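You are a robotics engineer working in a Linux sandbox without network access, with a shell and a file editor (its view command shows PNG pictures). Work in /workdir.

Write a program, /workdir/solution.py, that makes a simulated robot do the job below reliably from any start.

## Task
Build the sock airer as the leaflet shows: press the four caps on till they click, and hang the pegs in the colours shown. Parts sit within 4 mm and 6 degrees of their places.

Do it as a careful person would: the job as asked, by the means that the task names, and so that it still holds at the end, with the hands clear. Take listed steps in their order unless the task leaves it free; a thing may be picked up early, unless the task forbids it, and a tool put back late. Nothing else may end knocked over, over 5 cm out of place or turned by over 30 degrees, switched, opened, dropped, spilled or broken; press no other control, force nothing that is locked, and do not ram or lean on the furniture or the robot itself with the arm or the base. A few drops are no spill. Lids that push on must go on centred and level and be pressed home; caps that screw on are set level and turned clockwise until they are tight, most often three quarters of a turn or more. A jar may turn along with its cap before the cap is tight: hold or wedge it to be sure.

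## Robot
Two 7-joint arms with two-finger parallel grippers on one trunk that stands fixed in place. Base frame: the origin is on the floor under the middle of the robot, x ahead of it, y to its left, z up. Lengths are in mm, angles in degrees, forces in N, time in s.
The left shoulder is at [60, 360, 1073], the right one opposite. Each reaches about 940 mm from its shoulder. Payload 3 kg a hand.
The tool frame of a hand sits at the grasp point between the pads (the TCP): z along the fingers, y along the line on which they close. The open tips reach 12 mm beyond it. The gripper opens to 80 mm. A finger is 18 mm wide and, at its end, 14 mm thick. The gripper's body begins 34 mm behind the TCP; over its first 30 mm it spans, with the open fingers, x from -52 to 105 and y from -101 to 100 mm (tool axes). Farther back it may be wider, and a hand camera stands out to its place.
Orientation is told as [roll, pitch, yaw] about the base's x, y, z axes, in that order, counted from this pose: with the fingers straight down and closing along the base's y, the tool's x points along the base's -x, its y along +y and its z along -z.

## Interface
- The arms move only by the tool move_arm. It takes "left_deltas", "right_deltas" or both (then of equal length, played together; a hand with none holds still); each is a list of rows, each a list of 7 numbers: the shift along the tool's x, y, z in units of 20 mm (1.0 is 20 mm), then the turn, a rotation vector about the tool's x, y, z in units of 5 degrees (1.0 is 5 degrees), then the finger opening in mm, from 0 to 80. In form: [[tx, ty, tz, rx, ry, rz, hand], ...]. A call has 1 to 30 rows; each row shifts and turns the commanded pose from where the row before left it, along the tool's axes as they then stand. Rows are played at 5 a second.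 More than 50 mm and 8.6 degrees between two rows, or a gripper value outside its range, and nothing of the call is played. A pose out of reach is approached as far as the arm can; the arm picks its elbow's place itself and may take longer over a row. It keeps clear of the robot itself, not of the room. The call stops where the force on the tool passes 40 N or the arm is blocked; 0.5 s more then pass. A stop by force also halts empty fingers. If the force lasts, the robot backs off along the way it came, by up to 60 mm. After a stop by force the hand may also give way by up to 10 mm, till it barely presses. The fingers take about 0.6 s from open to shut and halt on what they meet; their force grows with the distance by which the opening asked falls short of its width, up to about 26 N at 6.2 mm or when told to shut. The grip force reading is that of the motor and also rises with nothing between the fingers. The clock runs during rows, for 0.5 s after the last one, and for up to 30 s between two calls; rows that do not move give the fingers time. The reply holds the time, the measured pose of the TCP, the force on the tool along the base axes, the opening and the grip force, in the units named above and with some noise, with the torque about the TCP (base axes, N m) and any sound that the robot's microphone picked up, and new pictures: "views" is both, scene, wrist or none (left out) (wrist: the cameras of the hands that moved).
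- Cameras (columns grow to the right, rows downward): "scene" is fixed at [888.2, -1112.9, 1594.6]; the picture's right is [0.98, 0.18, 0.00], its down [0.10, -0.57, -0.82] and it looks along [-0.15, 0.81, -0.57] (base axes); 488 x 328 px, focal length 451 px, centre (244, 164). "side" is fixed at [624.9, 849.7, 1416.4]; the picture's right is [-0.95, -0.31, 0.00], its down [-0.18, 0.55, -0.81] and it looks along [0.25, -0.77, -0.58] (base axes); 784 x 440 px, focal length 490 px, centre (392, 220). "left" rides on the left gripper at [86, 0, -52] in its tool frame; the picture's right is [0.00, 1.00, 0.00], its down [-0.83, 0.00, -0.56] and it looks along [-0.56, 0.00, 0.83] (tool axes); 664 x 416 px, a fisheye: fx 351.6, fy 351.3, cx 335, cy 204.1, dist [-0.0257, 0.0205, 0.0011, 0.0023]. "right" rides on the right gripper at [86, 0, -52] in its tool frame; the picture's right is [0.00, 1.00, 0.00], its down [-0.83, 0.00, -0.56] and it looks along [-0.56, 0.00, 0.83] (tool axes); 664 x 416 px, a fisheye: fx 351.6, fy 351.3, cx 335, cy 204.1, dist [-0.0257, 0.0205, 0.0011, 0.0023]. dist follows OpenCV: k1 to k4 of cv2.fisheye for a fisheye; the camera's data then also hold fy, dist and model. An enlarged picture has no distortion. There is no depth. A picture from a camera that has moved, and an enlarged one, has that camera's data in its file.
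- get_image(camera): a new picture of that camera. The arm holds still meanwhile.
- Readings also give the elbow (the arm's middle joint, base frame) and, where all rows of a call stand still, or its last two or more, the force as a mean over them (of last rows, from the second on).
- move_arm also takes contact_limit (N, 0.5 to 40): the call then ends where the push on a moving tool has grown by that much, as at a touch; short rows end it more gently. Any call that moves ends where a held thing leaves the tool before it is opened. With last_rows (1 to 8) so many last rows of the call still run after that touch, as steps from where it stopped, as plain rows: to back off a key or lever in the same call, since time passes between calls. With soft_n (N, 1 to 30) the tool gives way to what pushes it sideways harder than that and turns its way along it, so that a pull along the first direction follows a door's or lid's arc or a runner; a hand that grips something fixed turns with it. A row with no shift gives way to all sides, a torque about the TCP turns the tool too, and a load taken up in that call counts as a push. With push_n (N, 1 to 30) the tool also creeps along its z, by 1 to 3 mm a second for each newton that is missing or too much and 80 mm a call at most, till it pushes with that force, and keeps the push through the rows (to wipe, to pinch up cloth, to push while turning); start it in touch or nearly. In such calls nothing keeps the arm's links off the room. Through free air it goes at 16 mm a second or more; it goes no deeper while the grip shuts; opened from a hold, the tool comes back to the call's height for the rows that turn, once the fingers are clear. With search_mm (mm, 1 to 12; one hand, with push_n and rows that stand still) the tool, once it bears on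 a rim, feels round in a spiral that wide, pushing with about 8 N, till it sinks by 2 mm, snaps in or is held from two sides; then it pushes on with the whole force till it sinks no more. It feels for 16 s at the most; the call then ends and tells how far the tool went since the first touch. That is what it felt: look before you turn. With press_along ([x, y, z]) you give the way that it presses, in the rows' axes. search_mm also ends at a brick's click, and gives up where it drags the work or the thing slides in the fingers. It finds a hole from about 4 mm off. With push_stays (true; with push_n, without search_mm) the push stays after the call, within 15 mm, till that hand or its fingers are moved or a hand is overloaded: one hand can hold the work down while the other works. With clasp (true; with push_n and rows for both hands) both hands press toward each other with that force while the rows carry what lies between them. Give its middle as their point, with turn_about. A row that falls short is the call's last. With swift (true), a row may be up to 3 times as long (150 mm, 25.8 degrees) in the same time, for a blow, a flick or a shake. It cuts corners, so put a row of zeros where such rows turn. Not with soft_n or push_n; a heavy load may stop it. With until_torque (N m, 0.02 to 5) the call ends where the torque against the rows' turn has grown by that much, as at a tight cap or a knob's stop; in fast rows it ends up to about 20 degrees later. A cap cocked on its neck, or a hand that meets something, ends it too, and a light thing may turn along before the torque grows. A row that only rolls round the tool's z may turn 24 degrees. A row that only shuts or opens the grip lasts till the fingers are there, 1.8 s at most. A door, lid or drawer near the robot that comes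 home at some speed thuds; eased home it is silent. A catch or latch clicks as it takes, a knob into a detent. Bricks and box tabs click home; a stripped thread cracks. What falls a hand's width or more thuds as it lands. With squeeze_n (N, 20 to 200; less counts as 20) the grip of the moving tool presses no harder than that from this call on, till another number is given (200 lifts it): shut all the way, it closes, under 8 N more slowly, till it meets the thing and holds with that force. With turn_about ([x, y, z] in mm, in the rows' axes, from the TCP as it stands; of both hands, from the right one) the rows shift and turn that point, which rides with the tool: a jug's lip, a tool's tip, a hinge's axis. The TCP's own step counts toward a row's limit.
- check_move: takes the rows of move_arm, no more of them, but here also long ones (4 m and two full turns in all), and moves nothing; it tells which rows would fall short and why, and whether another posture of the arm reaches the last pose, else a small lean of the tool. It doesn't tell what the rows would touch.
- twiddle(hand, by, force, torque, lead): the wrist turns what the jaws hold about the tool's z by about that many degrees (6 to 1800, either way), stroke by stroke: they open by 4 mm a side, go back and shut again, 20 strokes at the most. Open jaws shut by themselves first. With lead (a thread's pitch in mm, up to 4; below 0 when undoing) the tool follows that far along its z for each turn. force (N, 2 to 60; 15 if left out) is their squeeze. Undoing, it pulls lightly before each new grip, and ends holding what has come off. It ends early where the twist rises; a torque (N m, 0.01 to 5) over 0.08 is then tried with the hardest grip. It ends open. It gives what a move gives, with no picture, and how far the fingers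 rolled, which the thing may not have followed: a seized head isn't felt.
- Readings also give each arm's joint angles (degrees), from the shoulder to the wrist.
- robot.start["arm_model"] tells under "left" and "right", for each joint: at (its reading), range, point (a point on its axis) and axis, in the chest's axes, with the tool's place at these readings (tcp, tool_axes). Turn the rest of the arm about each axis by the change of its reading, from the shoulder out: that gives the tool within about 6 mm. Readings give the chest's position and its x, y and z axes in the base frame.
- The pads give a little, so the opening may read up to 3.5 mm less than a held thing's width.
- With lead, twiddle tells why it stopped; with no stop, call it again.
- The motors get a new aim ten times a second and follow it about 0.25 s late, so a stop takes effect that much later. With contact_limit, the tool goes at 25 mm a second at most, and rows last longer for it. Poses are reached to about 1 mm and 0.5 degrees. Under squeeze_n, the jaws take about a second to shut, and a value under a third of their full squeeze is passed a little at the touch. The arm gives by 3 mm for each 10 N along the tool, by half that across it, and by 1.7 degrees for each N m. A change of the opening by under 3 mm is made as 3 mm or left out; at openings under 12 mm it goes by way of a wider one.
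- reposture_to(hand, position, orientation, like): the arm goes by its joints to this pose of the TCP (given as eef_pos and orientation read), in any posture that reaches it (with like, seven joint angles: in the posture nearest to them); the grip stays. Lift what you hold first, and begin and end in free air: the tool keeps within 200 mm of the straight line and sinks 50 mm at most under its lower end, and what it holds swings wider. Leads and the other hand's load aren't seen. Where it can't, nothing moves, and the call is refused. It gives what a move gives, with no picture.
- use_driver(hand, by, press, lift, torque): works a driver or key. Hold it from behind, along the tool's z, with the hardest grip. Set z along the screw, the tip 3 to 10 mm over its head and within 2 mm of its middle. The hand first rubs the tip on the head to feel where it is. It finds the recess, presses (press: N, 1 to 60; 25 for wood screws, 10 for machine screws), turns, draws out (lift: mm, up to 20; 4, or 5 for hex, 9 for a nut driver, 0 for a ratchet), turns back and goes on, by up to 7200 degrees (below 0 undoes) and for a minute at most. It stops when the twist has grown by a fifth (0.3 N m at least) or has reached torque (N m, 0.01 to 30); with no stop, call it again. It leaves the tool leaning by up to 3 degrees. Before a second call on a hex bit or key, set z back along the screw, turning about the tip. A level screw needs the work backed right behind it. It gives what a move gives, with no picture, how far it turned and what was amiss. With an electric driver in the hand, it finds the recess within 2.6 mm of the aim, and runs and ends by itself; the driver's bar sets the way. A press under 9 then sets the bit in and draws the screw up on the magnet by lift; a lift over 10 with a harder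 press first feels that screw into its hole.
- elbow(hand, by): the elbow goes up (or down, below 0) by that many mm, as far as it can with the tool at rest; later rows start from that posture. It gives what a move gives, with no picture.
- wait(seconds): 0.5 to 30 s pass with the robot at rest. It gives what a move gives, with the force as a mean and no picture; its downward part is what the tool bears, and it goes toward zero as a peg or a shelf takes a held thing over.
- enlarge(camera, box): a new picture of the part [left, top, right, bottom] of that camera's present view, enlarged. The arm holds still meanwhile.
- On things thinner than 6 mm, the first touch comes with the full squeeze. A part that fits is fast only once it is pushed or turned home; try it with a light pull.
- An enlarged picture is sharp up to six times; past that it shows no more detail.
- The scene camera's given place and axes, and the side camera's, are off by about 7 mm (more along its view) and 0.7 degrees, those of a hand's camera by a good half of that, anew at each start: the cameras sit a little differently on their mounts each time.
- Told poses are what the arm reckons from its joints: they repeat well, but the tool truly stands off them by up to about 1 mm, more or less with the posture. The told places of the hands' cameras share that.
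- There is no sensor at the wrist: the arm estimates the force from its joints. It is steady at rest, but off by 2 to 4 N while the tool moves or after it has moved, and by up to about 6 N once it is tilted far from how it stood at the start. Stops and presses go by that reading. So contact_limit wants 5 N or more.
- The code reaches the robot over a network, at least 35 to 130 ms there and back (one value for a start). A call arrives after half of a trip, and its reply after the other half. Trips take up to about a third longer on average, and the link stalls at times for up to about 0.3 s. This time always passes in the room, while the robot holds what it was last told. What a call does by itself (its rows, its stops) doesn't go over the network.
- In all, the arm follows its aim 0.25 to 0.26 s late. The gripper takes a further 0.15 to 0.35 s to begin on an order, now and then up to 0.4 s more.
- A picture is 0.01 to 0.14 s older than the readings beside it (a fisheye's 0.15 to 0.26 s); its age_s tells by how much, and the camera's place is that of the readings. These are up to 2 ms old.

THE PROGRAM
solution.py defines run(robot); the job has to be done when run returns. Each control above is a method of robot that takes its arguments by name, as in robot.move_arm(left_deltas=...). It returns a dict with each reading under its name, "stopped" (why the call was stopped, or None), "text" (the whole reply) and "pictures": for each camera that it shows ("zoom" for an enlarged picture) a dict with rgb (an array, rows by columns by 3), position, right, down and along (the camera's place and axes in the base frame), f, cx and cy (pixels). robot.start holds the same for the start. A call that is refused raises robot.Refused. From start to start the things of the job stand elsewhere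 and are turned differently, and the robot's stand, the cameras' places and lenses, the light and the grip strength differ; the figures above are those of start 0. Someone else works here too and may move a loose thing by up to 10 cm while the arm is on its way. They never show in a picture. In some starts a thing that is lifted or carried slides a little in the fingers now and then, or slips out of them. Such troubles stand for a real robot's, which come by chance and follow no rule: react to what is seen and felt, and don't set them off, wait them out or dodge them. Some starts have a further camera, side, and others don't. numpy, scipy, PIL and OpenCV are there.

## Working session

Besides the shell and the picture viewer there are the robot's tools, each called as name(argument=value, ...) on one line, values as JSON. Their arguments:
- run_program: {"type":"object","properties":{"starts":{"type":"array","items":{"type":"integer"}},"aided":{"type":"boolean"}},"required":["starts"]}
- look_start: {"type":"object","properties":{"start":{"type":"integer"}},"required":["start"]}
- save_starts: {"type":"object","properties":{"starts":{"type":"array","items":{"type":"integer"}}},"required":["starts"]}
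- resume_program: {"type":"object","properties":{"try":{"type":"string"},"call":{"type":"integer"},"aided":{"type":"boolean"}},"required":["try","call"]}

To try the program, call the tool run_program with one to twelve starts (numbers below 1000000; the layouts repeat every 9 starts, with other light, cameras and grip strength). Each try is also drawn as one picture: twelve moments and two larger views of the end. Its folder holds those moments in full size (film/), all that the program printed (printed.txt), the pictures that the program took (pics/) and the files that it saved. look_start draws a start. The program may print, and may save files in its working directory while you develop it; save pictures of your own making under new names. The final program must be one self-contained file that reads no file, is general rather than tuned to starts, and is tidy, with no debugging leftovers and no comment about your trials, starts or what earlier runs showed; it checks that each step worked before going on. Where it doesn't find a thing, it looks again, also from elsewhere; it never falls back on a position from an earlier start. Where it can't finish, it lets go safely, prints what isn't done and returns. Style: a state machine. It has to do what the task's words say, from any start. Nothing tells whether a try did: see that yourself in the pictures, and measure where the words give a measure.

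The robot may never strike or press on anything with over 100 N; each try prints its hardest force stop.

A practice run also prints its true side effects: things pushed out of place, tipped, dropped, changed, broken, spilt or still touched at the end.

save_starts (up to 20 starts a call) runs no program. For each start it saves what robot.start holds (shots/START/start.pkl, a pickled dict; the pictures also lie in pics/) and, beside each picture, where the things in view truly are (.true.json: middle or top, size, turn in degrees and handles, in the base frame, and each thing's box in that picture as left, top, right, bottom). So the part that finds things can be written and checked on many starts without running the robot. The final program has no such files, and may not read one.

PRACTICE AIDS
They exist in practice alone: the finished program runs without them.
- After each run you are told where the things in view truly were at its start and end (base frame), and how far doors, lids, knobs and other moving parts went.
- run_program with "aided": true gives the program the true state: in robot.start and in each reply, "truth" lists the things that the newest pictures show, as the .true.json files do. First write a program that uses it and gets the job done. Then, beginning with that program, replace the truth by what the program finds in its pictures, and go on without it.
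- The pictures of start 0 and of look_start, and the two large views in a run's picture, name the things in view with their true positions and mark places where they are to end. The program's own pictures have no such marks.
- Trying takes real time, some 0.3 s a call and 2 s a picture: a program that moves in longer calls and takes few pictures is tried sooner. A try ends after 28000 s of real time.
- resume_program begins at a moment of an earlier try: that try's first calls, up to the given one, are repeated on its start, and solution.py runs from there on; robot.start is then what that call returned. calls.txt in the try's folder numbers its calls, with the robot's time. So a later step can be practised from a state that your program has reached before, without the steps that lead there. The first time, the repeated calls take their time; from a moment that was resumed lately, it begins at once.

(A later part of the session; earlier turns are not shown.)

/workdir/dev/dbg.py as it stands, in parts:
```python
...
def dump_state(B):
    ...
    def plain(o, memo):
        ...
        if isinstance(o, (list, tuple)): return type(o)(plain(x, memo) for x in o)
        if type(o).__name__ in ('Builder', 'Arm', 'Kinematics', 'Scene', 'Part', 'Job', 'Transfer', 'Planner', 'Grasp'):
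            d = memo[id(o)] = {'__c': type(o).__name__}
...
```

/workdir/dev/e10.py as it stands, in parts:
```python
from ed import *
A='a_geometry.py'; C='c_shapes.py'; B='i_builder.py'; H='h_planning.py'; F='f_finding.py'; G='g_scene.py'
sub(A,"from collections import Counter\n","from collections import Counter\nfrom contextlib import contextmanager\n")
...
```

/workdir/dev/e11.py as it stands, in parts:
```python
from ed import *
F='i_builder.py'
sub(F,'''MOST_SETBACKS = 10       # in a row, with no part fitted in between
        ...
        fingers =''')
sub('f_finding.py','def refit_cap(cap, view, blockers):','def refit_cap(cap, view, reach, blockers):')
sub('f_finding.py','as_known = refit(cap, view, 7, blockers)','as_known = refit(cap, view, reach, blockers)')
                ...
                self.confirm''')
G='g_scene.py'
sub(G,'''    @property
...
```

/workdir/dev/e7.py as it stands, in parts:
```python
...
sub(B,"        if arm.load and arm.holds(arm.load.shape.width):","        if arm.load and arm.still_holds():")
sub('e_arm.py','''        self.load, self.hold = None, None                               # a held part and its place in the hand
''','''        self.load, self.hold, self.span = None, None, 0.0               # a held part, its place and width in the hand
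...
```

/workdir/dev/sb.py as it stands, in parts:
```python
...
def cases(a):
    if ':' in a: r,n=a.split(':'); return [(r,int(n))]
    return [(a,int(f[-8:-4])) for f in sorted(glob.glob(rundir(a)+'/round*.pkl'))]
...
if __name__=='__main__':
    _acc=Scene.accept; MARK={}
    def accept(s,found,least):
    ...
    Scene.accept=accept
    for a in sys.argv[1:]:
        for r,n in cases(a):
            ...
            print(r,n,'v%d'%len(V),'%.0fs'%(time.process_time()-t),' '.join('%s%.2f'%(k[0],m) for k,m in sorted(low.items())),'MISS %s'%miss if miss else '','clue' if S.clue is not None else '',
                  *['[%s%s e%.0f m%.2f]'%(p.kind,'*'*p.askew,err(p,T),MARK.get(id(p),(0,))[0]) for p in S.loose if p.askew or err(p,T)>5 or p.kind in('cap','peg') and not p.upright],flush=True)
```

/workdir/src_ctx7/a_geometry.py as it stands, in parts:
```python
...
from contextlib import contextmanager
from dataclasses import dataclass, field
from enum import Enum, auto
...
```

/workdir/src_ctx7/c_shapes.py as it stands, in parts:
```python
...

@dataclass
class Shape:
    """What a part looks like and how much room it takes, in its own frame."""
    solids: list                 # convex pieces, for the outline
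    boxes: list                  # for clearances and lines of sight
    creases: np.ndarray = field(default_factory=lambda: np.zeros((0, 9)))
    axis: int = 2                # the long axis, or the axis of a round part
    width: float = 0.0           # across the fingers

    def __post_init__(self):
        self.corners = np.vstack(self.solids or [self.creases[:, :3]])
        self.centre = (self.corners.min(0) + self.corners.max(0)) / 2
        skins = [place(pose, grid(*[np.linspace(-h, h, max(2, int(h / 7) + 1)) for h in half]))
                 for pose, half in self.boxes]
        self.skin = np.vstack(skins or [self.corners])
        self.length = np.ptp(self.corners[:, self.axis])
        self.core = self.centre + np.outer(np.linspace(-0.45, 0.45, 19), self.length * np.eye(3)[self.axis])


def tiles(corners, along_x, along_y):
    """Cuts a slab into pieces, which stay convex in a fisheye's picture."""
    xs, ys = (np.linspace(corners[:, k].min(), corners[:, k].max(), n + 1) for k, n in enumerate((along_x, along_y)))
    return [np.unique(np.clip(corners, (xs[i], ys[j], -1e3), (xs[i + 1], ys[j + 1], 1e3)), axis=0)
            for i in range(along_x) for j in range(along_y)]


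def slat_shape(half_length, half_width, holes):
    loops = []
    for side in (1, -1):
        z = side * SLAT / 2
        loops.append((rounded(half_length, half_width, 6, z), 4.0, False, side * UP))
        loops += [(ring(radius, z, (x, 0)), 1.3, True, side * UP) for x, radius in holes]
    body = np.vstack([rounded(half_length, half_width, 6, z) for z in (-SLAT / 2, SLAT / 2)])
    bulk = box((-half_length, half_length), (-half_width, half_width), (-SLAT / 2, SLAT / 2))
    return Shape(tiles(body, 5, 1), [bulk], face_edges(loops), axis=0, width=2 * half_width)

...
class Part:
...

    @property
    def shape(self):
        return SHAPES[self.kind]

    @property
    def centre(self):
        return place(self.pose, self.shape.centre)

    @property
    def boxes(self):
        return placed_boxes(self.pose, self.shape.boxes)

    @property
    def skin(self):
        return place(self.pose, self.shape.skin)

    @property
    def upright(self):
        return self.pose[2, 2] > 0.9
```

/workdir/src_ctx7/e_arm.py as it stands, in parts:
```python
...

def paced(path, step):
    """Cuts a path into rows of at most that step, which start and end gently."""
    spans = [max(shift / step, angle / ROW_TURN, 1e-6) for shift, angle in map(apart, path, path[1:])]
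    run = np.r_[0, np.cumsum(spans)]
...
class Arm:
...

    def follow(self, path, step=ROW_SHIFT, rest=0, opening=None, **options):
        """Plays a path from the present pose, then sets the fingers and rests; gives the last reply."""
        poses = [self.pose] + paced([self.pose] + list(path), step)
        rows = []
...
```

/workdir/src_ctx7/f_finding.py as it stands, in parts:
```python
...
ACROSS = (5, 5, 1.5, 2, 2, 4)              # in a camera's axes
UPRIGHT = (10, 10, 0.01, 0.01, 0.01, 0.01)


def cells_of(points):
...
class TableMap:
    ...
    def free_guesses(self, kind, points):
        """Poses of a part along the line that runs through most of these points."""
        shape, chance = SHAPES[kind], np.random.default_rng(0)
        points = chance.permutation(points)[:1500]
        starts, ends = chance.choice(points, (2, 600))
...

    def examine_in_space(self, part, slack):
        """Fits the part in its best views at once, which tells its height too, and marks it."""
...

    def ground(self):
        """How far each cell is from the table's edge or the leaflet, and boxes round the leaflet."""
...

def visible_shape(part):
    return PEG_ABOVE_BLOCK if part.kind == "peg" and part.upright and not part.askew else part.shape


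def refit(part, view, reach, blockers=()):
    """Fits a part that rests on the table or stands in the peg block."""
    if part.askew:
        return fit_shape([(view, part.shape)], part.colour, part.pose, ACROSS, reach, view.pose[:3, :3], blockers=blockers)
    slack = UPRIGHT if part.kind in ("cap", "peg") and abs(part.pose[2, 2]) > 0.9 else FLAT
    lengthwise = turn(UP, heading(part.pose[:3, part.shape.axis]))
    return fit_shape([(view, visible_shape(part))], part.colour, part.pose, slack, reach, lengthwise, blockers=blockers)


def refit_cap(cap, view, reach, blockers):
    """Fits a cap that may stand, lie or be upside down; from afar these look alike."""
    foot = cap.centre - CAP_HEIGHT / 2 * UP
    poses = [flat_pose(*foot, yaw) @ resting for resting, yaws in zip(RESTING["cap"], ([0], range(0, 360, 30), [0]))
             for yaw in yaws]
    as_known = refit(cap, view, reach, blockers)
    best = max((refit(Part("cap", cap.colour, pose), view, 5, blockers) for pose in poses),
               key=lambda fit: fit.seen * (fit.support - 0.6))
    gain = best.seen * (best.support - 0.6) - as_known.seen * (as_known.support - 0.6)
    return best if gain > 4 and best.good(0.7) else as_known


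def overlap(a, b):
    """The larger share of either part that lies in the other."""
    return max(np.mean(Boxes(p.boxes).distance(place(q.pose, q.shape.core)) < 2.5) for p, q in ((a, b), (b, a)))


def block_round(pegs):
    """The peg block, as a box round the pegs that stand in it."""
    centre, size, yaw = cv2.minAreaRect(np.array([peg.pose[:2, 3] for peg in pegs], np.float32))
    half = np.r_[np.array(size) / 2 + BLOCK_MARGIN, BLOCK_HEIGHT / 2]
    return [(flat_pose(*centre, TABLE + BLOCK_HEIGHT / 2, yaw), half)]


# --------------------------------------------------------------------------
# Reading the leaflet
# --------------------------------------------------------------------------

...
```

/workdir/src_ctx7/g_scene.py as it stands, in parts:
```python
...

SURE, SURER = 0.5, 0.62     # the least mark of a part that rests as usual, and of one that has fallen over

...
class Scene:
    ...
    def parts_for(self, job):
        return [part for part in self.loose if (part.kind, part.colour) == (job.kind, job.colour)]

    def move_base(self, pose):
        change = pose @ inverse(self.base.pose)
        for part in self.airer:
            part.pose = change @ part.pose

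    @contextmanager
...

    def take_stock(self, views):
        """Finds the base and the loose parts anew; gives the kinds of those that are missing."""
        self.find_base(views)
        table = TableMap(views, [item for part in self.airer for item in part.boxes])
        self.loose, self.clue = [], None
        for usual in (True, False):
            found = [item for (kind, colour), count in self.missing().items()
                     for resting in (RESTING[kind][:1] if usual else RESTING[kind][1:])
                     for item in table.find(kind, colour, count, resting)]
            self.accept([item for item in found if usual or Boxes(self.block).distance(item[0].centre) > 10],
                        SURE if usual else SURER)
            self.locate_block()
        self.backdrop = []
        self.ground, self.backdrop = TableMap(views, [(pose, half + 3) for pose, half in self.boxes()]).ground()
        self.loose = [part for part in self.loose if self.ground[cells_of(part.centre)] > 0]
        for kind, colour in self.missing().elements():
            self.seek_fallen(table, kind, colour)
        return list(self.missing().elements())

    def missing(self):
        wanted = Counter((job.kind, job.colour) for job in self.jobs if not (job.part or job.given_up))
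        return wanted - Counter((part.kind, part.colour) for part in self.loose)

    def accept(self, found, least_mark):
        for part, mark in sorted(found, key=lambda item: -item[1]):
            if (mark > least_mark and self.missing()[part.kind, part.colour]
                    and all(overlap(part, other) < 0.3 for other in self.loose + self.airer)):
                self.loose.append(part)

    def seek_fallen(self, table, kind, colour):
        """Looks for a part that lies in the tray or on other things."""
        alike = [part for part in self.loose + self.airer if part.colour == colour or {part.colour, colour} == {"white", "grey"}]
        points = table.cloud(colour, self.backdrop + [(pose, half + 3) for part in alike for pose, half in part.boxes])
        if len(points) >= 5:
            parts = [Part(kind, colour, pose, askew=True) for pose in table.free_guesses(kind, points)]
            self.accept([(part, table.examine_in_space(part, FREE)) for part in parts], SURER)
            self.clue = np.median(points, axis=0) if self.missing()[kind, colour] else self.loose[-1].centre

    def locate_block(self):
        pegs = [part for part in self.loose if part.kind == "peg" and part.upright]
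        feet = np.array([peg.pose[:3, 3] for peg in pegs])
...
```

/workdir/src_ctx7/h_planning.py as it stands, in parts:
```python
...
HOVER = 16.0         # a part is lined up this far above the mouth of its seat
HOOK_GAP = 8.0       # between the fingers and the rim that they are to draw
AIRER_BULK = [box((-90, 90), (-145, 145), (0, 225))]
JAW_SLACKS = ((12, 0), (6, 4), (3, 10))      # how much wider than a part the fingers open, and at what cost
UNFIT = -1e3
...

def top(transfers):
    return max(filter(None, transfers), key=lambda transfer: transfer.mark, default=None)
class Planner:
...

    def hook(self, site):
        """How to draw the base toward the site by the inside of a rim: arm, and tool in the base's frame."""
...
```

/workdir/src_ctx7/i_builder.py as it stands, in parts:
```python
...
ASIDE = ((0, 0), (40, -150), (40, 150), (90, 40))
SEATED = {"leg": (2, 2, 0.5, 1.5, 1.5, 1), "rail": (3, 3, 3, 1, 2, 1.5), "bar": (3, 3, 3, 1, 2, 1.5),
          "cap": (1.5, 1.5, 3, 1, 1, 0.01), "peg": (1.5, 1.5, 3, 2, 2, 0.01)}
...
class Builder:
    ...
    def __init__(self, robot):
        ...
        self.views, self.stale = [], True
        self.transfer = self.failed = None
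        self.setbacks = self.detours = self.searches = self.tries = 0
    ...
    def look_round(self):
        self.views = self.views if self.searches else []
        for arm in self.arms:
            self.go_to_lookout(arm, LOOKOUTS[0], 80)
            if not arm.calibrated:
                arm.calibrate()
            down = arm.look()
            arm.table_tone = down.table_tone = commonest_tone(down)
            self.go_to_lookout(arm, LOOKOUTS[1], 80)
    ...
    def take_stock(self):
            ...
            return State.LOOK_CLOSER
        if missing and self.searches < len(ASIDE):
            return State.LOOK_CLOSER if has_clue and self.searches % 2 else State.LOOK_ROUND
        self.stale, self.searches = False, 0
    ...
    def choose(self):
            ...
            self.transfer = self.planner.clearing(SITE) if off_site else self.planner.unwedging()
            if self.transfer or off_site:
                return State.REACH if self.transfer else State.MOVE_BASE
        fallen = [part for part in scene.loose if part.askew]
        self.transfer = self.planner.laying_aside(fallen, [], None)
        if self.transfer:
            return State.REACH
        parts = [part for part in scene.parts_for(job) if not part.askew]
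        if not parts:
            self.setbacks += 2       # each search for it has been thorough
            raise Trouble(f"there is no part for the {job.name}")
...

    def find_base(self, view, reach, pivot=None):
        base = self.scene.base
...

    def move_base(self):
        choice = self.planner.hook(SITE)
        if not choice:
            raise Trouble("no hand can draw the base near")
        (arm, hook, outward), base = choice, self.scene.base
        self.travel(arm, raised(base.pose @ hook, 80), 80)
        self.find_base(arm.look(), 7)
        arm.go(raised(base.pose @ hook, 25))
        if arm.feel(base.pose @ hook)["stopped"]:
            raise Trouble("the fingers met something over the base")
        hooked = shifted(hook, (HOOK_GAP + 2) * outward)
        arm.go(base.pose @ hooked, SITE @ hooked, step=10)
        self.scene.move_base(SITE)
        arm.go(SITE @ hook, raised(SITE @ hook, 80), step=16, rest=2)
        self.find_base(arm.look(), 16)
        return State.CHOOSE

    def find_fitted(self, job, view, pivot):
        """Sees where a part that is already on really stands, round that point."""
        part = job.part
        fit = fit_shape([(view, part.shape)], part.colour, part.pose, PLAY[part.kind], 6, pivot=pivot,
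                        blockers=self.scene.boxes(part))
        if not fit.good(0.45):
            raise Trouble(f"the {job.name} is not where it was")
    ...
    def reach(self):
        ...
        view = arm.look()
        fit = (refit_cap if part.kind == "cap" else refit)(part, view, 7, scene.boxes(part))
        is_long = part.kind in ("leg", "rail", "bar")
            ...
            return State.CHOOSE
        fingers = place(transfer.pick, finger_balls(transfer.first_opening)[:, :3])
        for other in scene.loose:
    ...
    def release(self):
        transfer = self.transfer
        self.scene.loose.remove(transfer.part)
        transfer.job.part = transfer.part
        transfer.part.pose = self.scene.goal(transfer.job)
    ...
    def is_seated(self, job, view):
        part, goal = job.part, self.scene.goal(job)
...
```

```bash
cd /workdir/dev; cat > e12.py <<'EOF'
from ed import *
A='a_geometry.py'; C='c_shapes.py'; F='f_finding.py'; G='g_scene.py'; I='i_builder.py'
sub(A,'from dataclasses import dataclass, field','from dataclasses import dataclass, field, replace')
sub(C,'''    @property
    def upright(self):
        return self.pose[2, 2] > 0.9
''','''    @property
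    def core(self):
        return place(self.pose, self.shape.core)

    @property
    def upright(self):
        return self.pose[2, 2] > 0.9

    @property
    def in_block(self):
        return self.kind == "peg" and self.upright and not self.askew

    @property
    def off_level(self):
        """How far the part is from resting on the table."""
        return min(np.abs(self.core - place(resting, self.shape.core) - TABLE)[:, 2].max() for resting in RESTING[self.kind])

    def is_like(self, other):
        return (self.kind, self.colour) == (other.kind, other.colour)
''')
sub(F,'''UPRIGHT = (10, 10, 0.01, 0.01, 0.01, 0.01)
''','''UPRIGHT = (10, 10, 0.01, 0.01, 0.01, 0.01)
LEANING = (10, 10, 0.01, 1, 1, 0.01)       # a peg has play in the block
''')
span(F,'''    def examine_in_space(self''','''    def ground(self)''','''    def examine_in_space(self, part):
        """Fits the part in its best views at once, which tells its height too, and marks it."""
        weights = self.sight_weights(part)
        views = [self.views[k] for k in np.argsort(-weights)[:4] if weights[k] > 0.05 * weights.max()]
        if len(views) < 2:
            return 0.0 if part.askew else self.examine(part)
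        shape = visible_shape(part)
        part.pose = fit_shape([(view, shape) for view in views], part.colour, part.pose, FREE if part.askew else FLAT, 10,
                              blockers=self.blockers).pose
        fits = [fit_shape([(view, shape)], part.colour, part.pose, (0.5, 0.5, 0.5, 0.2, 0.2, 0.2), 1.5,
                          blockers=self.blockers) for view in views]
        marks = [fit.support + coverage(view, shape, part.pose, part.colour, self.blockers) for view, fit in zip(views, fits)]
        return np.average(marks, weights=[fit.seen + 1e-9 for fit in fits]) / 2

    def is_gone(self, part):
        """Whether the bare table shows where the part was."""
        bare, total = 0.0, 1e-3
        for sight in self.sights:
            pixels = sight.view.pixels(part.core)
            weights = sight.weight(part.core, pixels)
            bare, total = bare + weights @ likeness(sight.at(sight.tone, pixels), "table"), total + weights.sum()
        return bare / total > 0.45

''')
span(F,'def visible_shape(part):','def block_round','''def visible_shape(part):
    return PEG_ABOVE_BLOCK if part.in_block else part.shape


def refit(part, view, reach, blockers=()):
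    """Fits a loose part in one view, near where it is thought to be."""
    sights = [(view, visible_shape(part))]
    if part.askew:
        return fit_shape(sights, part.colour, part.pose, ACROSS, reach, view.pose[:3, :3], blockers=blockers)
    if part.in_block:
        head = (PEG_NECK + PEG_LENGTH) / 2 * UP
        fit = fit_shape(sights, part.colour, part.pose, LEANING, reach, pivot=place(part.pose, head), blockers=blockers)
        return replace(fit, pose=shifted(part.pose, place(fit.pose, head) - place(part.pose, head)))
    slack = UPRIGHT if part.kind == "cap" and abs(part.pose[2, 2]) > 0.9 else FLAT
    lengthwise = turn(UP, heading(part.pose[:3, part.shape.axis]))
    return fit_shape(sights, part.colour, part.pose, slack, reach, lengthwise, blockers=blockers)


def refit_closely(part, view, blockers):
    """Fits a part before it is grasped, and tries the poses that are easily mistaken for its own."""
    as_known, poses = refit(part, view, 7, blockers), []
    if part.kind == "cap":
        foot = part.centre - CAP_HEIGHT / 2 * UP
        poses = [flat_pose(*foot, yaw) @ resting
                 for resting, yaws in zip(RESTING["cap"], ([0], range(0, 360, 30), [0])) for yaw in yaws]
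    elif part.kind != "peg" and as_known.ends < 0.5:
        poses = [shifted(as_known.pose, by * as_known.pose[:3, part.shape.axis]) for by in range(-105, 110, 14)]

    def merit(fit):
        return fit.seen * (fit.support - 0.6)

    best = max([refit(replace(part, pose=pose), view, 5, blockers) for pose in poses], key=merit, default=as_known)
    return best if merit(best) > merit(as_known) + 4 and best.good(0.7) else as_known


def overlap(a, b):
    """The larger share of either part that lies in the other."""
    return max(np.mean(Boxes(p.boxes).distance(q.core) < 2.5) for p, q in ((a, b), (b, a)))


''')
sub(G,'SURE, SURER = 0.5, 0.62     # the least mark of a part that rests as usual, and of one that has fallen over',
 'SURE, LIKELY = 0.7, 0.52     # the marks at which a part is taken at once, and at which it is taken at all')
sub(G,'if (part.kind, part.colour) == (job.kind, job.colour)]','if part.is_like(job)]')
span(G,'    def take_stock(self, views):','    def locate_block','''    def take_stock(self, views):
        """Finds the base and the loose parts anew; gives the kinds of those that are missing."""
        self.find_base(views)
        table = TableMap(views, [item for part in self.airer for item in part.boxes])
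        known, self.loose, self.clue = self.loose, [], None
        found = [item for (kind, colour), count in self.missing().items()
                 for item in table.find(kind, colour, count, RESTING[kind][0])]
        for part, mark in sorted(found, key=lambda item: -item[1]):
            if mark > SURE and self.missing()[part.kind, part.colour] and self.has_room_for(part):
                self.loose.append(part)
        self.locate_block()
        self.backdrop = []
        self.ground, self.backdrop = TableMap(views, [(pose, half + 3) for pose, half in self.boxes()]).ground()
        self.loose = [part for part in self.loose if self.is_on_table(part)]
        for kind, colour in self.missing().elements():
            found += [item for resting in RESTING[kind][1:] for item in table.find(kind, colour, 0, resting)]
            self.seek(table, Part(kind, colour, np.eye(4), askew=True), [part for part, mark in found if mark > 0.45], known)
        self.locate_block()
        return list(self.missing().elements())

    def missing(self):
        wanted = Counter((job.kind, job.colour) for job in self.jobs if not (job.part or job.given_up))
        return wanted - Counter((part.kind, part.colour) for part in self.loose)

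    def is_on_table(self, part):
        return self.ground[cells_of(part.centre)] > 0

    def has_room_for(self, part):
        return all(overlap(part, other) < (0.3 if part.askew or other.askew else 0.05) for other in self.loose + self.airer)

    def seek(self, table, wanted, doubtful, known):
        """Looks for a part that is not plainly in view: it may have fallen on something, or be hidden."""
        alike = [part for part in self.loose + self.airer
                 if part.colour == wanted.colour or {part.colour, wanted.colour} == {"white", "grey"}]
        points = table.cloud(wanted.colour, self.backdrop + [(pose, half + 3) for part in alike for pose, half in part.boxes])
        known = [part for part in known if part.is_like(wanted) and self.has_room_for(part) and not table.is_gone(part)]
        guesses = [replace(part) for part in doubtful + known if part.is_like(wanted)
                   and all(overlap(part, other) < 0.6 for other in self.loose)]
        poses = table.free_guesses(wanted.kind, points) + [part.pose for part in guesses if not part.askew]
        marked = [(part, table.examine_in_space(part)) for part in guesses + [replace(wanted, pose=pose) for pose in poses]]
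        marked = [(part, mark) for part, mark in marked
                  if mark > LIKELY and self.has_room_for(part) and self.is_on_table(part)
                  and (part.off_level > 5 if part.askew else part.in_block or Boxes(self.block).distance(part.centre) > 0)]
        part, _ = max(marked + [(part, LIKELY) for part in known], key=lambda item: item[1], default=(None, 0))
        if part:
            self.loose.append(part)
        if part and part.askew:
            self.clue = part.centre
        elif not part and len(points) >= 5:
            self.clue = np.median(points, axis=0)

    def forget(self, part):
        self.loose = [other for other in self.loose if other is not part]

''')
sub(G,'if part.kind == "peg" and part.upright]','if part.in_block]')
sub(F,'''        shape, chance = SHAPES[kind], np.random.default_rng(0)
''','''        if len(points) < 5:
            return []
        shape, chance = SHAPES[kind], np.random.default_rng(0)
''')
span(I,'        fit = (refit_cap if','        fingers = place(transfer.pick','''        fit = refit_closely(part, view, scene.boxes(part))
        if not fit.good(0.5 if self.setbacks or part.askew else 0.7):
            raise Trouble(f"the {part.kind} is not where it was")
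        shift, angle = apart(part.pose, fit.pose)
        part.pose = fit.pose
        if shift > 12 or angle > 15:
            return State.CHOOSE
''')
sub(I,'''"rail": (3, 3, 3, 1, 2, 1.5), "bar": (3, 3, 3, 1, 2, 1.5),''','''"rail": (3, 3, 1, 0.1, 1, 1.5), "bar": (3, 3, 1, 0.1, 1, 1.5),''')
span(I,'''        fit = fit_shape([(view, part.shape)], part.colour, goal, SEATED''','    def confirm','''        fit = fit_shape([(view, part.shape)], part.colour, goal, SEATED[part.kind], 5, goal[:3, :3],
                        blockers=self.scene.boxes(part))
        offset = (fit.pose - goal)[:3, 3] * (1, 1, 0.6)      # heights are less well seen from above
        return fit.good(0.45, 12) and np.linalg.norm(offset) < 5 and apart(fit.pose, goal)[1] < 4

''')
sub(I,'if job.done and job.kind in ("bar", "cap", "peg"):','if job.done and job.kind in ("cap", "peg"):')
sub(I,'''        for arm in self.arms:
            self.get_clear(arm)
        return State.CHOOSE''','''        for arm in self.arms:
            self.get_clear(arm)
        if transfer:
            self.scene.forget(transfer.part)
        self.transfer = None
        return State.CHOOSE''')
sub(I,'''        if missing and self.searches < len(ASIDE):
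''','''        if missing and self.searches < len(ASIDE) and not any(part.askew for part in self.scene.loose):
''')
sub(I,'''        self.scene.loose.remove(transfer.part)
''','''        self.scene.forget(transfer.part)
''')
EOF
python3 e12.py
python3 - <<'EOF'
s=open('sb.py').read()
a=s.index("    _acc=Scene.accept"); b=s.index("    for a in sys.argv")
s=s[:a]+'''    MARK={}
    def spy(name):
        f=getattr(TableMap,name)
        def g(s,p,*a,**k):
            m=f(s,p,*a,**k); MARK[id(p)]=(m,p); return m
        setattr(TableMap,name,g)
    spy('examine'); spy('examine_in_space')
'''+s[b:]
s=s.replace("err(p,T)>5 or p.kind in('cap','peg') and not p.upright","(err(p,T)>7 and not p.in_block) or p.kind in('cap','peg') and not p.upright or id(p) not in MARK")
s=s.replace("    if ':' in a: r,n=a.split(':'); return [(r,int(n))]","    if ':' in a: r,n=a.split(':'); return [(r,int(k)) for k in n.split(',')]")
open('sb.py','w').write(s)
EOF
(timeout 570 python3 sb.py 025_100:20 025_101:55,61 025_102:100,189,196,240,272 025_106:615,622,445 018_7 022_1 > /tmp/sb1.txt 2>&1 &  timeout 570 python3 sb.py 025_107:38,60,66,76,82 025_108:177 018_1:122,132 018_2:543,571 018_3:140 018_6:81 018_23:219 018_8 > /tmp/sb2.txt 2>&1; wait); cat /tmp/sb1.txt /tmp/sb2.txt | cut -c1-170
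```

```text
025_100 20 v4 7s b0.78 c0.76 l0.83 p0.71 r0.90  
025_101 55 v4 10s b0.74 c0.76 l0.85 p0.79 r0.91  clue [bar* e2 m0.82]
025_101 61 v7 11s b0.74 c0.76 l0.85 p0.79 r0.91  clue [bar* e1 m0.82]
025_102 100 v4 9s b0.65 c0.83 l0.82 p0.78 r0.91  
025_102 189 v4 11s b0.64 c0.83 l0.88 p0.79 r0.92  
025_102 196 v7 8s b0.71 c0.83 l0.88 p0.72 r0.92   [bar e19 m0.71]
025_102 240 v4 8s b0.00 c0.83 l0.95 p0.73 r0.92   [bar e19 m0.00]
025_102 272 v4 8s b0.75 c0.81 l0.95 p0.73 r0.92 MISS [('bar', 'wood')] clue
025_106 615 v4 7s p0.75  clue [peg* e2 m0.93]
025_106 622 v7 8s p0.76  clue [peg* e1 m0.94]
Traceback (most recent call last):
  File "/workdir/dev/sb.py", line 32, in <module>
    V=rounds(r,n); B=scene_at(r,n); S=B.scene; T=truth_at(r,n); t=time.process_time(); MARK.clear()
  File "<string>", line 3, in rounds
FileNotFoundError: [Errno 2] No such file or directory: '/workdir/runs/025_start106/round0445.pkl'
025_107 38 v4 6s b0.73 c0.79 l0.83 p0.76 r0.91  
025_107 60 v4 16s b0.00 c0.77 l0.83 p0.78 r0.91  clue [bar* e1 m0.66] [bar e0 m0.00]
025_107 66 v7 19s b0.00 c0.87 l0.83 p0.72 r0.91  clue [bar* e1 m0.65] [bar e1 m0.00]
025_107 76 v11 21s b0.65 c0.77 l0.84 p0.74 r0.91 MISS [('bar', 'wood')] clue [bar* e1 m0.65]
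025_107 82 v14 21s b0.65 c0.77 l0.79 p0.74 r0.91 MISS [('bar', 'wood')] clue [bar* e1 m0.65]
025_108 177 v4 8s b0.69 c0.80 l0.86 p0.81 r0.92  
018_1 122 v4 14s b0.61 c0.76 l0.86 p0.70 r0.91  
018_1 132 v8 21s b0.60 c0.81 l0.84 p0.70 r0.91  
018_2 543 v4 7s p0.81   [peg e1 m0.86]
018_2 571 v4 6s p0.81   [peg e-1 m0.81]
018_3 140 v4 9s b0.62 c0.73 l0.87 p0.77 r0.91  
018_6 81 v4 13s b0.67 c0.77 l0.86 p0.76 r0.91  
018_23 219 v4 9s b0.79 c0.76 l0.95 p0.69 r0.91  clue [peg* e-1 m0.69]
018_8 20 v4 7s b0.78 c0.79 l0.84 p0.77 r0.92  
018_8 303 v4 5s b0.88 c0.79 p0.77  
018_8 547 v4 7s p0.89  clue [peg* e1 m0.93]
018_8 557 v8 10s p0.68  clue [peg* e2 m0.68]
018_8 567 v12 14s p0.87  clue [peg* e2 m0.91]
018_8 577 v16 16s p0.67  clue [peg* e2 m0.67]
018_8 603 v4 7s p0.90  clue [peg* e1 m0.90]
018_8 613 v8 9s p0.90  clue [peg* e2 m0.90]
018_8 623 v12 11s p0.68  clue [peg* e2 m0.68]
018_8 633 v16 12s p0.68  clue [peg* e-1 m0.68]
018_8 643 v4 5s p0.91  clue [peg* e2 m0.91]
018_8 653 v8 8s p0.91  clue [peg* e1 m0.91]
018_8 663 v12 10s p0.91  clue [peg* e1 m0.91]
018_8 673 v16 13s p0.91  clue [peg* e-1 m0.91]
018_8 683 v4 7s p0.91  clue [peg* e1 m0.91]
018_8 693 v8 8s p0.92  clue [peg* e1 m0.92]
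018_8 703 v12 11s p0.92  clue [peg* e1 m0.92]
018_8 713 v16 13s p0.92  clue [peg* e-1 m0.92]
018_8 723 v4 6s p0.92  clue [peg* e2 m0.92]
018_8 733 v8 8s p0.91  clue [peg* e1 m0.91]
018_8 743 v12 11s p0.91  clue [peg* e1 m0.91]
018_8 753 v16 14s p0.91  clue [peg* e-1 m0.91]
018_8 763 v4 6s p0.92  clue [peg* e1 m0.92]
018_8 773 v8 8s p0.68  clue [peg* e3 m0.68]
018_8 783 v12 10s p0.69  clue [peg* e3 m0.69]
018_8 793 v16 13s p0.68  clue [peg* e3 m0.68]
```

```bash
cd /workdir/dev; cat > e13.py <<'EOF'
from ed import *
C='c_shapes.py'; F='f_finding.py'; G='g_scene.py'; H='h_planning.py'; I='i_builder.py'
sub(G,'''        marked = [(part, mark) for part, mark in marked
                  if mark > LIKELY and self.has_room_for(part) and self.is_on_table(part)
                  and (part.off_level > 5 if part.askew else part.in_block or Boxes(self.block).distance(part.centre) > 0)]
''','''        marked = [(part, mark - 0.05 * part.askew) for part, mark in marked if self.could_rest(part)]
''')
sub(G,'''        part, _ = max(marked + [(part, LIKELY) for part in known], key=lambda item: item[1], default=(None, 0))
''','''        part, _ = max(marked + [(part, LIKELY) for part in known + [None]], key=lambda item: item[1])
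''')
sub(G,'''    def seek(self''','''    def is_in_tray(self, part):
        return np.all(np.abs(place(inverse(self.base.pose), part.core)[:, :2]) < TRAY_HALF, axis=1).any()

    def could_rest(self, part):
        if part.askew:
            plausible = part.off_level > 5 or self.is_in_tray(part)
        else:
            plausible = part.in_block or Boxes(self.block).distance(part.centre) > 0
        return plausible and self.has_room_for(part) and self.is_on_table(part)

    def seek(self''')
sub(G,'''        for part in self.airer:
            part.pose = change @ part.pose
''','''        for part in self.airer + [part for part in self.loose if part.askew and self.is_in_tray(part)]:
            part.pose = change @ part.pose
''')
sub(H,'''HOOK_GAP = 8.0       # between the fingers and the rim that they are to draw
''','''HOOK_GAP = 8.0       # between the fingers and the rim that they are to draw
SPANNER_BITE = 61.0  # how far the open fingers turn astride a bar before they bear on it
''')
sub(H,'''def top(transfers):''','''@dataclass
class Haul:
    """A way to slide the base along the table: the tool in its frame, before and while it bears on it."""
    clear: np.ndarray
    bearing: np.ndarray
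    opening: float = 80.0
    shuts: bool = False
    arm: Arm = None
    site: np.ndarray = None


def rim_hauls(way):
    """The open fingers draw the bare base by the inside of a rim."""
    side = 90 * round(heading(way) / 90)
    reach = np.abs(direction(side)[:2]) @ TRAY_HALF - 3 - HOOK_GAP - FINGER_HALF
    tools = [flat_pose(0, 0, 0, side) @ pose_of((reach, 0, TRAY_FLOOR + tip_reach(lean) + 0.5), axes)
             for lean in (0, 10, 20, 30) for axes in (hand_axes(0, lean), hand_axes(180, -lean))]
    return [Haul(tool, shifted(tool, (HOOK_GAP + 2) * direction(side))) for tool in tools]


def rail_hauls(way):
    """The hand pushes the airer sideways by the rear rail, which it holds down so that nothing tips."""
    rail = (0, -np.sign(way[1]) * SOCKET_Y, TRAY_FLOOR + LEG_SHOULDER + SLAT / 2 + 9)
    tools = [pose_of(rail, hand_axes(yaw, lean)) for yaw in (0, 180) for lean in (0, 12, -12)]
    return [Haul(tool, tool, 44.0, shuts=True) for tool in tools]


def spanner_hauls(angle):
    """The open fingers turn the airer by a bar, as a spanner would."""
    bite, height = np.sign(angle) * SPANNER_BITE, TRAY_FLOOR + LEG_SHOULDER + 1.5 * SLAT + 3
    return [Haul(*(pose_of((x, 0, height), hand_axes(yaw + share * bite)) for share in (0.65, 1)))
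            for x in ROWS.values() for yaw in (0, 180)]


def top(transfers):''')
span(H,'    def hook(self, site):',None,'''    def haul(self, site):
        """The next haul on the base's way to the site, or None; the airer is shifted only when it stands square."""
        scene, base = self.scene, self.scene.base.pose
        way, yaw = (site - base)[:3, 3] @ base[:3, :3], heading(base[:3, 0])
        if not scene.fitted:
            hauls = rim_hauls(way)
        elif abs(way[1]) > 25 and abs(yaw) < 8:
            hauls, site = rail_hauls(way), pose_of(site[:3, 3], base[:3, :3])
        else:
            site = site if np.linalg.norm(way) < 40 else pose_of(base[:3, 3])
            hauls = spanner_hauls(wrapped(heading(site[:3, 0]) - yaw))
        choices = []
        for arm, haul in itertools.product(self.arms, hauls):
            first, postures = rate(arm, [base @ haul.clear], haul.opening, Boxes(scene.boxes()), 60)
            last, _ = rate(arm, [site @ haul.clear], haul.opening, Boxes(scene.boxes(*scene.airer)), 60)
            mark = first[0] + last[0] - seconds_between(postures[0], arm.joints)
            for share in np.linspace(0, 1, 5):
                if mark > UNFIT / 2:
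                    postures, margins = arm.kinematics.solve([between(base, site, share) @ haul.bearing], postures, 12)
                    mark += UNFIT * (margins[0] < 0)
            choices.append((mark, replace(haul, arm=arm, site=site)))
        mark, haul = max(choices, key=lambda choice: choice[0])
        return haul if mark > UNFIT / 2 else None
''')
span(I,'    def move_base(self):','    def find_fitted','''    def move_base(self):
        haul, base = self.haul, self.scene.base
        arm = haul.arm
        self.travel(arm, raised(base.pose @ haul.clear, 80), haul.opening)
        self.find_base(arm.look(), 7)
        arm.go(raised(base.pose @ haul.clear, 25))
        if arm.feel(base.pose @ haul.clear)["stopped"]:
            raise Trouble("the fingers met something over the base")
        if haul.shuts:
            arm.grip(0)
        way = [between(base.pose, haul.site, share) @ haul.bearing for share in np.linspace(0, 1, 31)]
        stopped = arm.follow(way, step=10, turning=4)["stopped"]
        reached = arm.pose @ inverse(haul.bearing)
        self.scene.move_base(flat_pose(*reached[:2, 3], TABLE, heading(reached[:3, 0])))
        if haul.shuts:
            arm.grip(haul.opening)
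        arm.go(base.pose @ haul.clear, raised(base.pose @ haul.clear, 80), step=16, rest=2)
        if stopped:
            raise Trouble("the base does not slide")
        self.find_base(arm.look(), 16)
        return State.CHOOSE

''')
sub(I,'''            if self.transfer or off_site:
                return State.REACH if self.transfer else State.MOVE_BASE
''','''            if self.transfer:
                return State.REACH
            if off_site:
                return self.haul_toward(SITE)
''')
sub(I,'''    def find_base(self, view, reach, pivot=None):''','''    def haul_toward(self, site):
        self.haul = self.planner.haul(site)
        if not self.haul:
            raise Trouble("no hand can move the base")
        return State.MOVE_BASE

    def find_base(self, view, reach, pivot=None):''')
sub(I,'self.transfer = self.failed = None','self.transfer = self.haul = self.failed = None')
E='e_arm.py'
sub(E,'def paced(path, step):','def paced(path, step, turning=ROW_TURN):')
sub(E,'angle / ROW_TURN, 1e-6','angle / turning, 1e-6')
sub(E,'def follow(self, path, step=ROW_SHIFT, rest=0, opening=None, **options):','def follow(self, path, step=ROW_SHIFT, rest=0, opening=None, turning=ROW_TURN, **options):')
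sub(E,'paced([self.pose] + list(path), step)','paced([self.pose] + list(path), step, turning)')
sub('h_planning.py',"'''","'''",0) if 0 else None
EOF
python3 e13.py; sed -i "s/'Transfer', 'Planner', 'Grasp')/'Transfer', 'Planner', 'Grasp', 'Haul')/" dbg.py; grep -n "^CHOOSE" ../runs/025_start103/log.txt | tail -8
cat > x_haul.py <<'EOF'
def choose(B):
    global PLAN
    def report(tag):
        arm, tool = B.planner.viewpoint(place(B.scene.base.pose, 100 * UP), 330, B.arms, [], (0, 180))
        B.travel(arm, tool, 80); arm.look(); P = inverse(B.scene.base.pose)
        log('REPORT', tag, 'model', B.scene.base.pose[:2, 3], round(heading(B.scene.base.pose[:3, 0]), 1))
        T = SPY.truth; b = [t for t in T if 'base' in t['name']][0]; log('  base', b)
        log('  ', [(t['name'].split()[-1], place(P, t['centre']).round().tolist()) for t in T if t['name'].split()[-1] in ('bar', 'rail', 'leg')])
    report('')
    if not PLAN: raise Halt
    return B.haul_toward(PLAN.pop(0))
PLAN = [shifted(SITE, 200 * Y), shifted(SITE, 60 * Y), flat_pose(688, 63, TABLE, 90), flat_pose(688, 63, TABLE, 0), flat_pose(688, 63, TABLE, -90), SITE, SITE]
Builder.choose = choose
_play = Arm.play
def play(a, rows, **k):
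    if SPY.state == 'move_base' and len(rows) > 10 and not k:
        for i in range(0, len(rows), 8):
            r = _play(a, rows[i:i + 8]); log('    F', r[a.name + '_ft_force'], r[a.name + '_torque'], a.opening)
            if r['stopped']: break
        return r
    return _play(a, rows, **k)
Arm.play = play
EOF
```

```text
361:CHOOSE #383 t=649
377:CHOOSE #402 t=678
392:CHOOSE #423 t=707
407:CHOOSE #439 t=732
422:CHOOSE #455 t=758
439:CHOOSE #477 t=788
454:CHOOSE #493 t=815
469:CHOOSE #512 t=844
```

```bash
cd /workdir/dev; export X="$(cat x_haul.py)"; python3 mk.py 99 2 025_103 493 CHOOSE
```

```text
(no output)
```

resume_program(try="025_start103", call=493, aided=true)

```text
start 103: the program ran to its end; ended at 917 s after 57 calls; force stops 0; side effects: none; picture: runs/026_start103/film.png
truly, at the start (base frame, mm): teal airer base middle [848.0, 2.0, 758.0], turned -74.0 degrees; white airer leg middle [851.0, 218.0, 748.0], turned -96.0 degrees; white airer leg middle [849.0, 262.0, 748.0], turned -90.0 degrees; white airer leg middle [849.0, 296.0, 748.0], turned -90.0 degrees; white airer leg middle [857.0, 366.0, 748.0], turned -76.0 degrees; grey end rail middle [617.0, 312.0, 746.0], turned 12.0 degrees; wooden peg bar middle [627.0, 15.0, 746.0], turned -98.0 degrees; grey end rail middle [687.0, 285.0, 746.0], turned 9.0 degrees; wooden peg bar middle [687.0, 0.0, 746.0], turned -90.0 degrees; red dolly peg middle [824.0, -250.0, 786.0], turned -88.0 degrees; red dolly peg middle [778.0, -297.0, 786.0], turned -88.0 degrees; yellow dolly peg middle [774.0, -207.0, 786.0], turned -88.0 degrees; yellow dolly peg middle [828.0, -340.0, 786.0], turned -88.0 degrees; purple dolly peg middle [780.0, -342.0, 786.0], turned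 -88.0 degrees; purple dolly peg middle [822.0, -205.0, 786.0], turned -88.0 degrees; blue dolly peg middle [826.0, -295.0, 786.0], turned -88.0 degrees
truly, at the end (base frame, mm): teal airer base middle [729.0, 57.0, 758.0], turned -74.0 degrees; white airer leg middle [695.0, -87.0, 852.0], turned -164.0 degrees; white airer leg middle [622.0, 159.0, 852.0], turned -164.0 degrees; white airer leg middle [762.0, 200.0, 852.0], turned -164.0 degrees; white airer leg middle [834.0, -46.0, 852.0], turned -74.0 degrees; grey end rail middle [693.0, 179.0, 926.0], turned 106.0 degrees; wooden peg bar middle [798.0, 77.0, 938.0], turned -73.0 degrees; grey end rail middle [765.0, -65.0, 926.0], turned -74.0 degrees; wooden peg bar middle [659.0, 36.0, 938.0], turned -73.0 degrees; red dolly peg middle [639.0, 108.0, 917.0], turned -10.0 degrees; red dolly peg middle [653.0, 59.0, 918.0], turned -28.0 degrees; yellow dolly peg middle [774.0, -207.0, 786.0], turned -88.0 degrees; yellow dolly peg middle [667.0, 12.0, 918.0], turned -71.0 degrees; purple dolly peg middle [777.0, 149.0, 917.0], turned -13.0 degrees; purple dolly peg middle [791.0, 101.0, 917.0], turned -71.0 degrees; blue dolly peg middle [806.0, 54.0, 917.0], turned -40.0 degrees
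#540 Setback in MOVE_BASE: the base is not where it was
halt move_base the base is not where it was
halted at 550
```

```bash
cd /workdir/dev; ./lg.sh 026_103 330 | grep -v "^ !!" | head -90
```

```text
REPORT model [686.5 -5.8] 0.6
 base {'name': 'teal airer base', 'centre': [687.0, -5.0, 758.0], 'size': [300.0, 190.0, 36.0], 'yaw': -89.0, 'tilt': 0, 'foot_top_z': [740.0, 776.0]}
 [('leg', [-73.0, -126.0, 112.0]), ('leg', [-73.0, 130.0, 112.0]), ('leg', [73.0, 128.0, 112.0]), ('leg', [73.0, -128.0, 112.0]), ('rail', [-0.0, 130.0, 186.0]), ('bar', [73.0, 0.0, 198.0]), ('rail', [1.0, -127.0, 186.0]), ('bar', [-73.0, 3.0, 198.0])]
MOVE_BASE #495 t=819
 fit #497 base 0.52/153 e0.6 moved [3.3 -2.3 -0. ] [-0. 0. -0.1] err [2.8 -3.1 -0.1]
 #499 t=827 r 8.0 [691.3, -136.8, 935.3] F [0.0, -0.9, 1.8] w 43.9 
 F [-0.5, -9.2, 3.8] [0.28, -0.27, -0.06] 21.1
 F [-0.3, -7.3, 4.4] [-0.07, -0.2, 0.1] 21.1
 F [0.6, -5.5, 2.0] [-0.12, 0.14, 0.04] 21.1
 fit #506 base 0.51/153 e0.7 moved [0.9 -7.6 -0. ] [-0. -0. -0.5] err [4.4 -3.2 -0.1]
REPORT model [690.4 192.8] -0.2
 base {'name': 'teal airer base', 'centre': [686.0, 196.0, 758.0], 'size': [300.0, 190.0, 36.0], 'yaw': -90.0, 'tilt': 0, 'foot_top_z': [740.0, 776.0]}
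 [('leg', [-77.0, -125.0, 112.0]), ('leg', [-78.0, 131.0, 112.0]), ('leg', [69.0, 131.0, 112.0]), ('leg', [69.0, -125.0, 112.0]), ('rail', [-4.0, 131.0, 186.0]), ('bar', [70.0, 3.0, 198.0]), ('rail', [-3.0, -124.0, 186.0]), ('bar', [-77.0, 3.0, 198.0])]
MOVE_BASE #508 t=842
 F [-0.8, -1.4, 1.8] [0.17, -0.12, -0.17] 79.9
 F [-0.5, -0.5, 0.9] [0.23, -0.13, -0.03] 79.9
 F [-2.0, -0.4, 1.0] [0.24, -0.34, -0.1] 79.9
 F [-1.2, -1.0, 1.1] [0.15, -0.14, -0.11] 79.9
 F [-1.5, 0.0, 0.0] [-0.04, 0.02, 0.07] 34.0
 F [-1.3, 1.8, 0.1] [-0.32, -0.08, 0.05] 43.9
 fit #515 base 0.73/131 e0.6 moved [-4.5 2.2 -0. ] [0. -0. -0.] err [-0.1 -0.9 -0.1]
 #517 t=858 l 8.0 [686.0, 323.0, 935.3] F [-0.9, 0.4, -0.2] w 43.9 
 F [-0.9, 7.5, 0.7] [-0.22, -0.14, 0.21] 21.1
 F [-0.4, 7.3, 1.4] [-0.09, -0.15, 0.12] 21.1
 fit #523 base 0.73/109 e0.7 moved [0.5 2.2 -0. ] [0. 0. 0.2] err [0.2 -2.3 -0.1]
REPORT model [689.2 69.7] 0.1
 base {'name': 'teal airer base', 'centre': [689.0, 72.0, 758.0], 'size': [300.0, 190.0, 36.0], 'yaw': -90.0, 'tilt': 0, 'foot_top_z': [740.0, 776.0]}
 [('leg', [-73.0, -126.0, 112.0]), ('leg', [-74.0, 130.0, 112.0]), ('leg', [73.0, 130.0, 112.0]), ('leg', [74.0, -125.0, 112.0]), ('rail', [0.0, 129.0, 186.0]), ('bar', [74.0, 3.0, 198.0]), ('rail', [1.0, -125.0, 186.0]), ('bar', [-73.0, 2.0, 198.0])]
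MOVE_BASE #525 t=871
 F [-1.7, 1.2, -1.0] [-0.06, -0.27, -0.05] 79.9
 F [-0.2, 1.0, -0.4] [-0.03, -0.05, -0.07] 79.9
 F [-0.8, -0.1, -0.6] [0.14, -0.33, -0.05] 79.9
 F [-1.4, -1.7, -0.1] [0.11, -0.18, 0.11] 79.9
 F [0.7, -0.8, 1.2] [0.3, 0.0, 0.02] 79.9
 fit #531 base 0.74/249 e0.9 moved [0.3 0.7 0. ] [-0. -0. 0.3] err [0.5 -1.6 -0.1]
 #533 t=886 r 8.0 [615.9, 69.5, 940.2] F [-0.6, -0.9, 0.7] w 79.9 
 F [-0.7, -0.8, -0.7] [0.32, -0.24, 0.02] 79.9
 F [-2.7, -0.5, 1.3] [0.09, -0.21, 0.11] 79.9
 F [-3.0, -0.4, 0.8] [0.14, -0.13, -0.15] 79.9
 F [-2.7, -3.2, 0.9] [0.08, -0.03, -0.01] 79.9
 F [-1.0, -0.8, -0.7] [0.14, -0.08, -0.07] 79.9
 F [-1.9, 0.3, -0.4] [0.01, -0.26, 0.0] 79.9
 fit #540 base 0.12/260 e0.1 moved [2.6 -10.2 -0. ] [-0. -0. 9.3] 
 TROUBLE the base is not where it was
 PRINT Setback in MOVE_BASE: the base is not where it was
RECOVER #540 t=898
REPORT model [687.3 62.3] 90.2
 base {'name': 'teal airer base', 'centre': [729.0, 57.0, 758.0], 'size': [300.0, 190.0, 36.0], 'yaw': -74.0, 'tilt': 0, 'foot_top_z': [740.0, 776.0]}
 [('leg', [-149.0, -7.0, 112.0]), ('leg', [97.0, 65.0, 112.0]), ('leg', [137.0, -75.0, 112.0]), ('leg', [-109.0, -146.0, 112.0]), ('rail', [117.0, -6.0, 186.0]), ('bar', [14.0, -111.0, 198.0]), ('rail', [-128.0, -77.0, 186.0]), ('bar', [-26.0, 28.0, 198.0])]
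MOVE_BASE #542 t=901
 F [-0.3, -2.1, -0.3] [0.23, -0.11, -0.01] 79.9
 F [-0.2, -1.2, 1.0] [0.17, -0.02, 0.03] 79.9
 F [-0.3, -0.5, -0.1] [0.26, -0.08, -0.06] 79.9
 F [0.4, 0.0, -0.2] [0.19, -0.08, 0.08] 79.9
 F [-0.2, 1.7, -1.5] [-0.24, -0.13, -0.02] 79.9
 F [-0.4, 2.7, -0.7] [-0.36, -0.06, -0.07] 79.9
 F [-0.9, 2.5, -0.4] [-0.37, 0.01, 0.0] 79.9
 fit #550 base 0.03/216 e0.0 moved [-1.1 0.1 -0. ] [-0. 0. 0.8] 
 TROUBLE the base is not where it was
 PRINT halt move_base the base is not where it was
 PRINT halted at 550
END t=917 calls 550 cpu 7 rss 99
```

```bash
cd /workdir/dev; python3 - <<'EOF'
from ed import *
sub('h_planning.py','for x in ROWS.values() for yaw in (0, 180)]','for x in ROWS.values() for yaw in (90, -90)]')
EOF
sed -i 's/^PLAN = .*/PLAN = [shifted(SITE, 60 * Y), flat_pose(688, 63, TABLE, 90), flat_pose(688, 63, TABLE, 0), flat_pose(688, 63, TABLE, -90), SITE, SITE]/' x_haul.py; export X="$(cat x_haul.py)"; python3 mk.py 99 1 025_103 493 CHOOSE; python3 multi.py 2 664 026_103:497 026_103:506 026_103:515 026_103:531
```

```text
(no output)
```

resume_program(try="025_start103", call=493, aided=true)

```text
start 103: the program ran to its end; ended at 940 s after 77 calls; force stops 0; side effects: airer rail0 is still touched; picture: runs/027_start103/film.png
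truly, at the start (base frame, mm): teal airer base middle [848.0, 2.0, 758.0], turned -74.0 degrees; white airer leg middle [851.0, 218.0, 748.0], turned -96.0 degrees; white airer leg middle [849.0, 262.0, 748.0], turned -90.0 degrees; white airer leg middle [849.0, 296.0, 748.0], turned -90.0 degrees; white airer leg middle [857.0, 366.0, 748.0], turned -76.0 degrees; grey end rail middle [617.0, 312.0, 746.0], turned 12.0 degrees; wooden peg bar middle [627.0, 15.0, 746.0], turned -98.0 degrees; grey end rail middle [687.0, 285.0, 746.0], turned 9.0 degrees; wooden peg bar middle [687.0, 0.0, 746.0], turned -90.0 degrees; red dolly peg middle [824.0, -250.0, 786.0], turned -88.0 degrees; red dolly peg middle [778.0, -297.0, 786.0], turned -88.0 degrees; yellow dolly peg middle [774.0, -207.0, 786.0], turned -88.0 degrees; yellow dolly peg middle [828.0, -340.0, 786.0], turned -88.0 degrees; purple dolly peg middle [780.0, -342.0, 786.0], turned -88.0 degrees; purple dolly peg middle [822.0, -205.0, 786.0], turned -88.0 degrees; blue dolly peg middle [826.0, -295.0, 786.0], turned -88.0 degrees
truly, at the end (base frame, mm): teal airer base middle [687.0, 53.0, 758.0], turned -93.0 degrees; white airer leg middle [607.0, -71.0, 852.0], turned 177.0 degrees; white airer leg middle [621.0, 184.0, 852.0], turned 177.0 degrees; white airer leg middle [767.0, 177.0, 852.0], turned 177.0 degrees; white airer leg middle [752.0, -79.0, 852.0], turned -93.0 degrees; grey end rail middle [694.0, 181.0, 926.0], turned 87.0 degrees; wooden peg bar middle [760.0, 49.0, 938.0], turned -93.0 degrees; grey end rail middle [680.0, -75.0, 926.0], turned -93.0 degrees; wooden peg bar middle [614.0, 57.0, 938.0], turned -93.0 degrees; red dolly peg middle [617.0, 132.0, 918.0], turned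 -27.0 degrees; red dolly peg middle [615.0, 81.0, 918.0], turned -47.0 degrees; yellow dolly peg middle [774.0, -207.0, 786.0], turned -88.0 degrees; yellow dolly peg middle [613.0, 32.0, 918.0], turned -90.0 degrees; purple dolly peg middle [765.0, 124.0, 918.0], turned -33.0 degrees; purple dolly peg middle [761.0, 75.0, 918.0], turned -91.0 degrees; blue dolly peg middle [759.0, 25.0, 918.0], turned -63.0 degrees
halt move_base the fingers met something over the base
halted at 570
```

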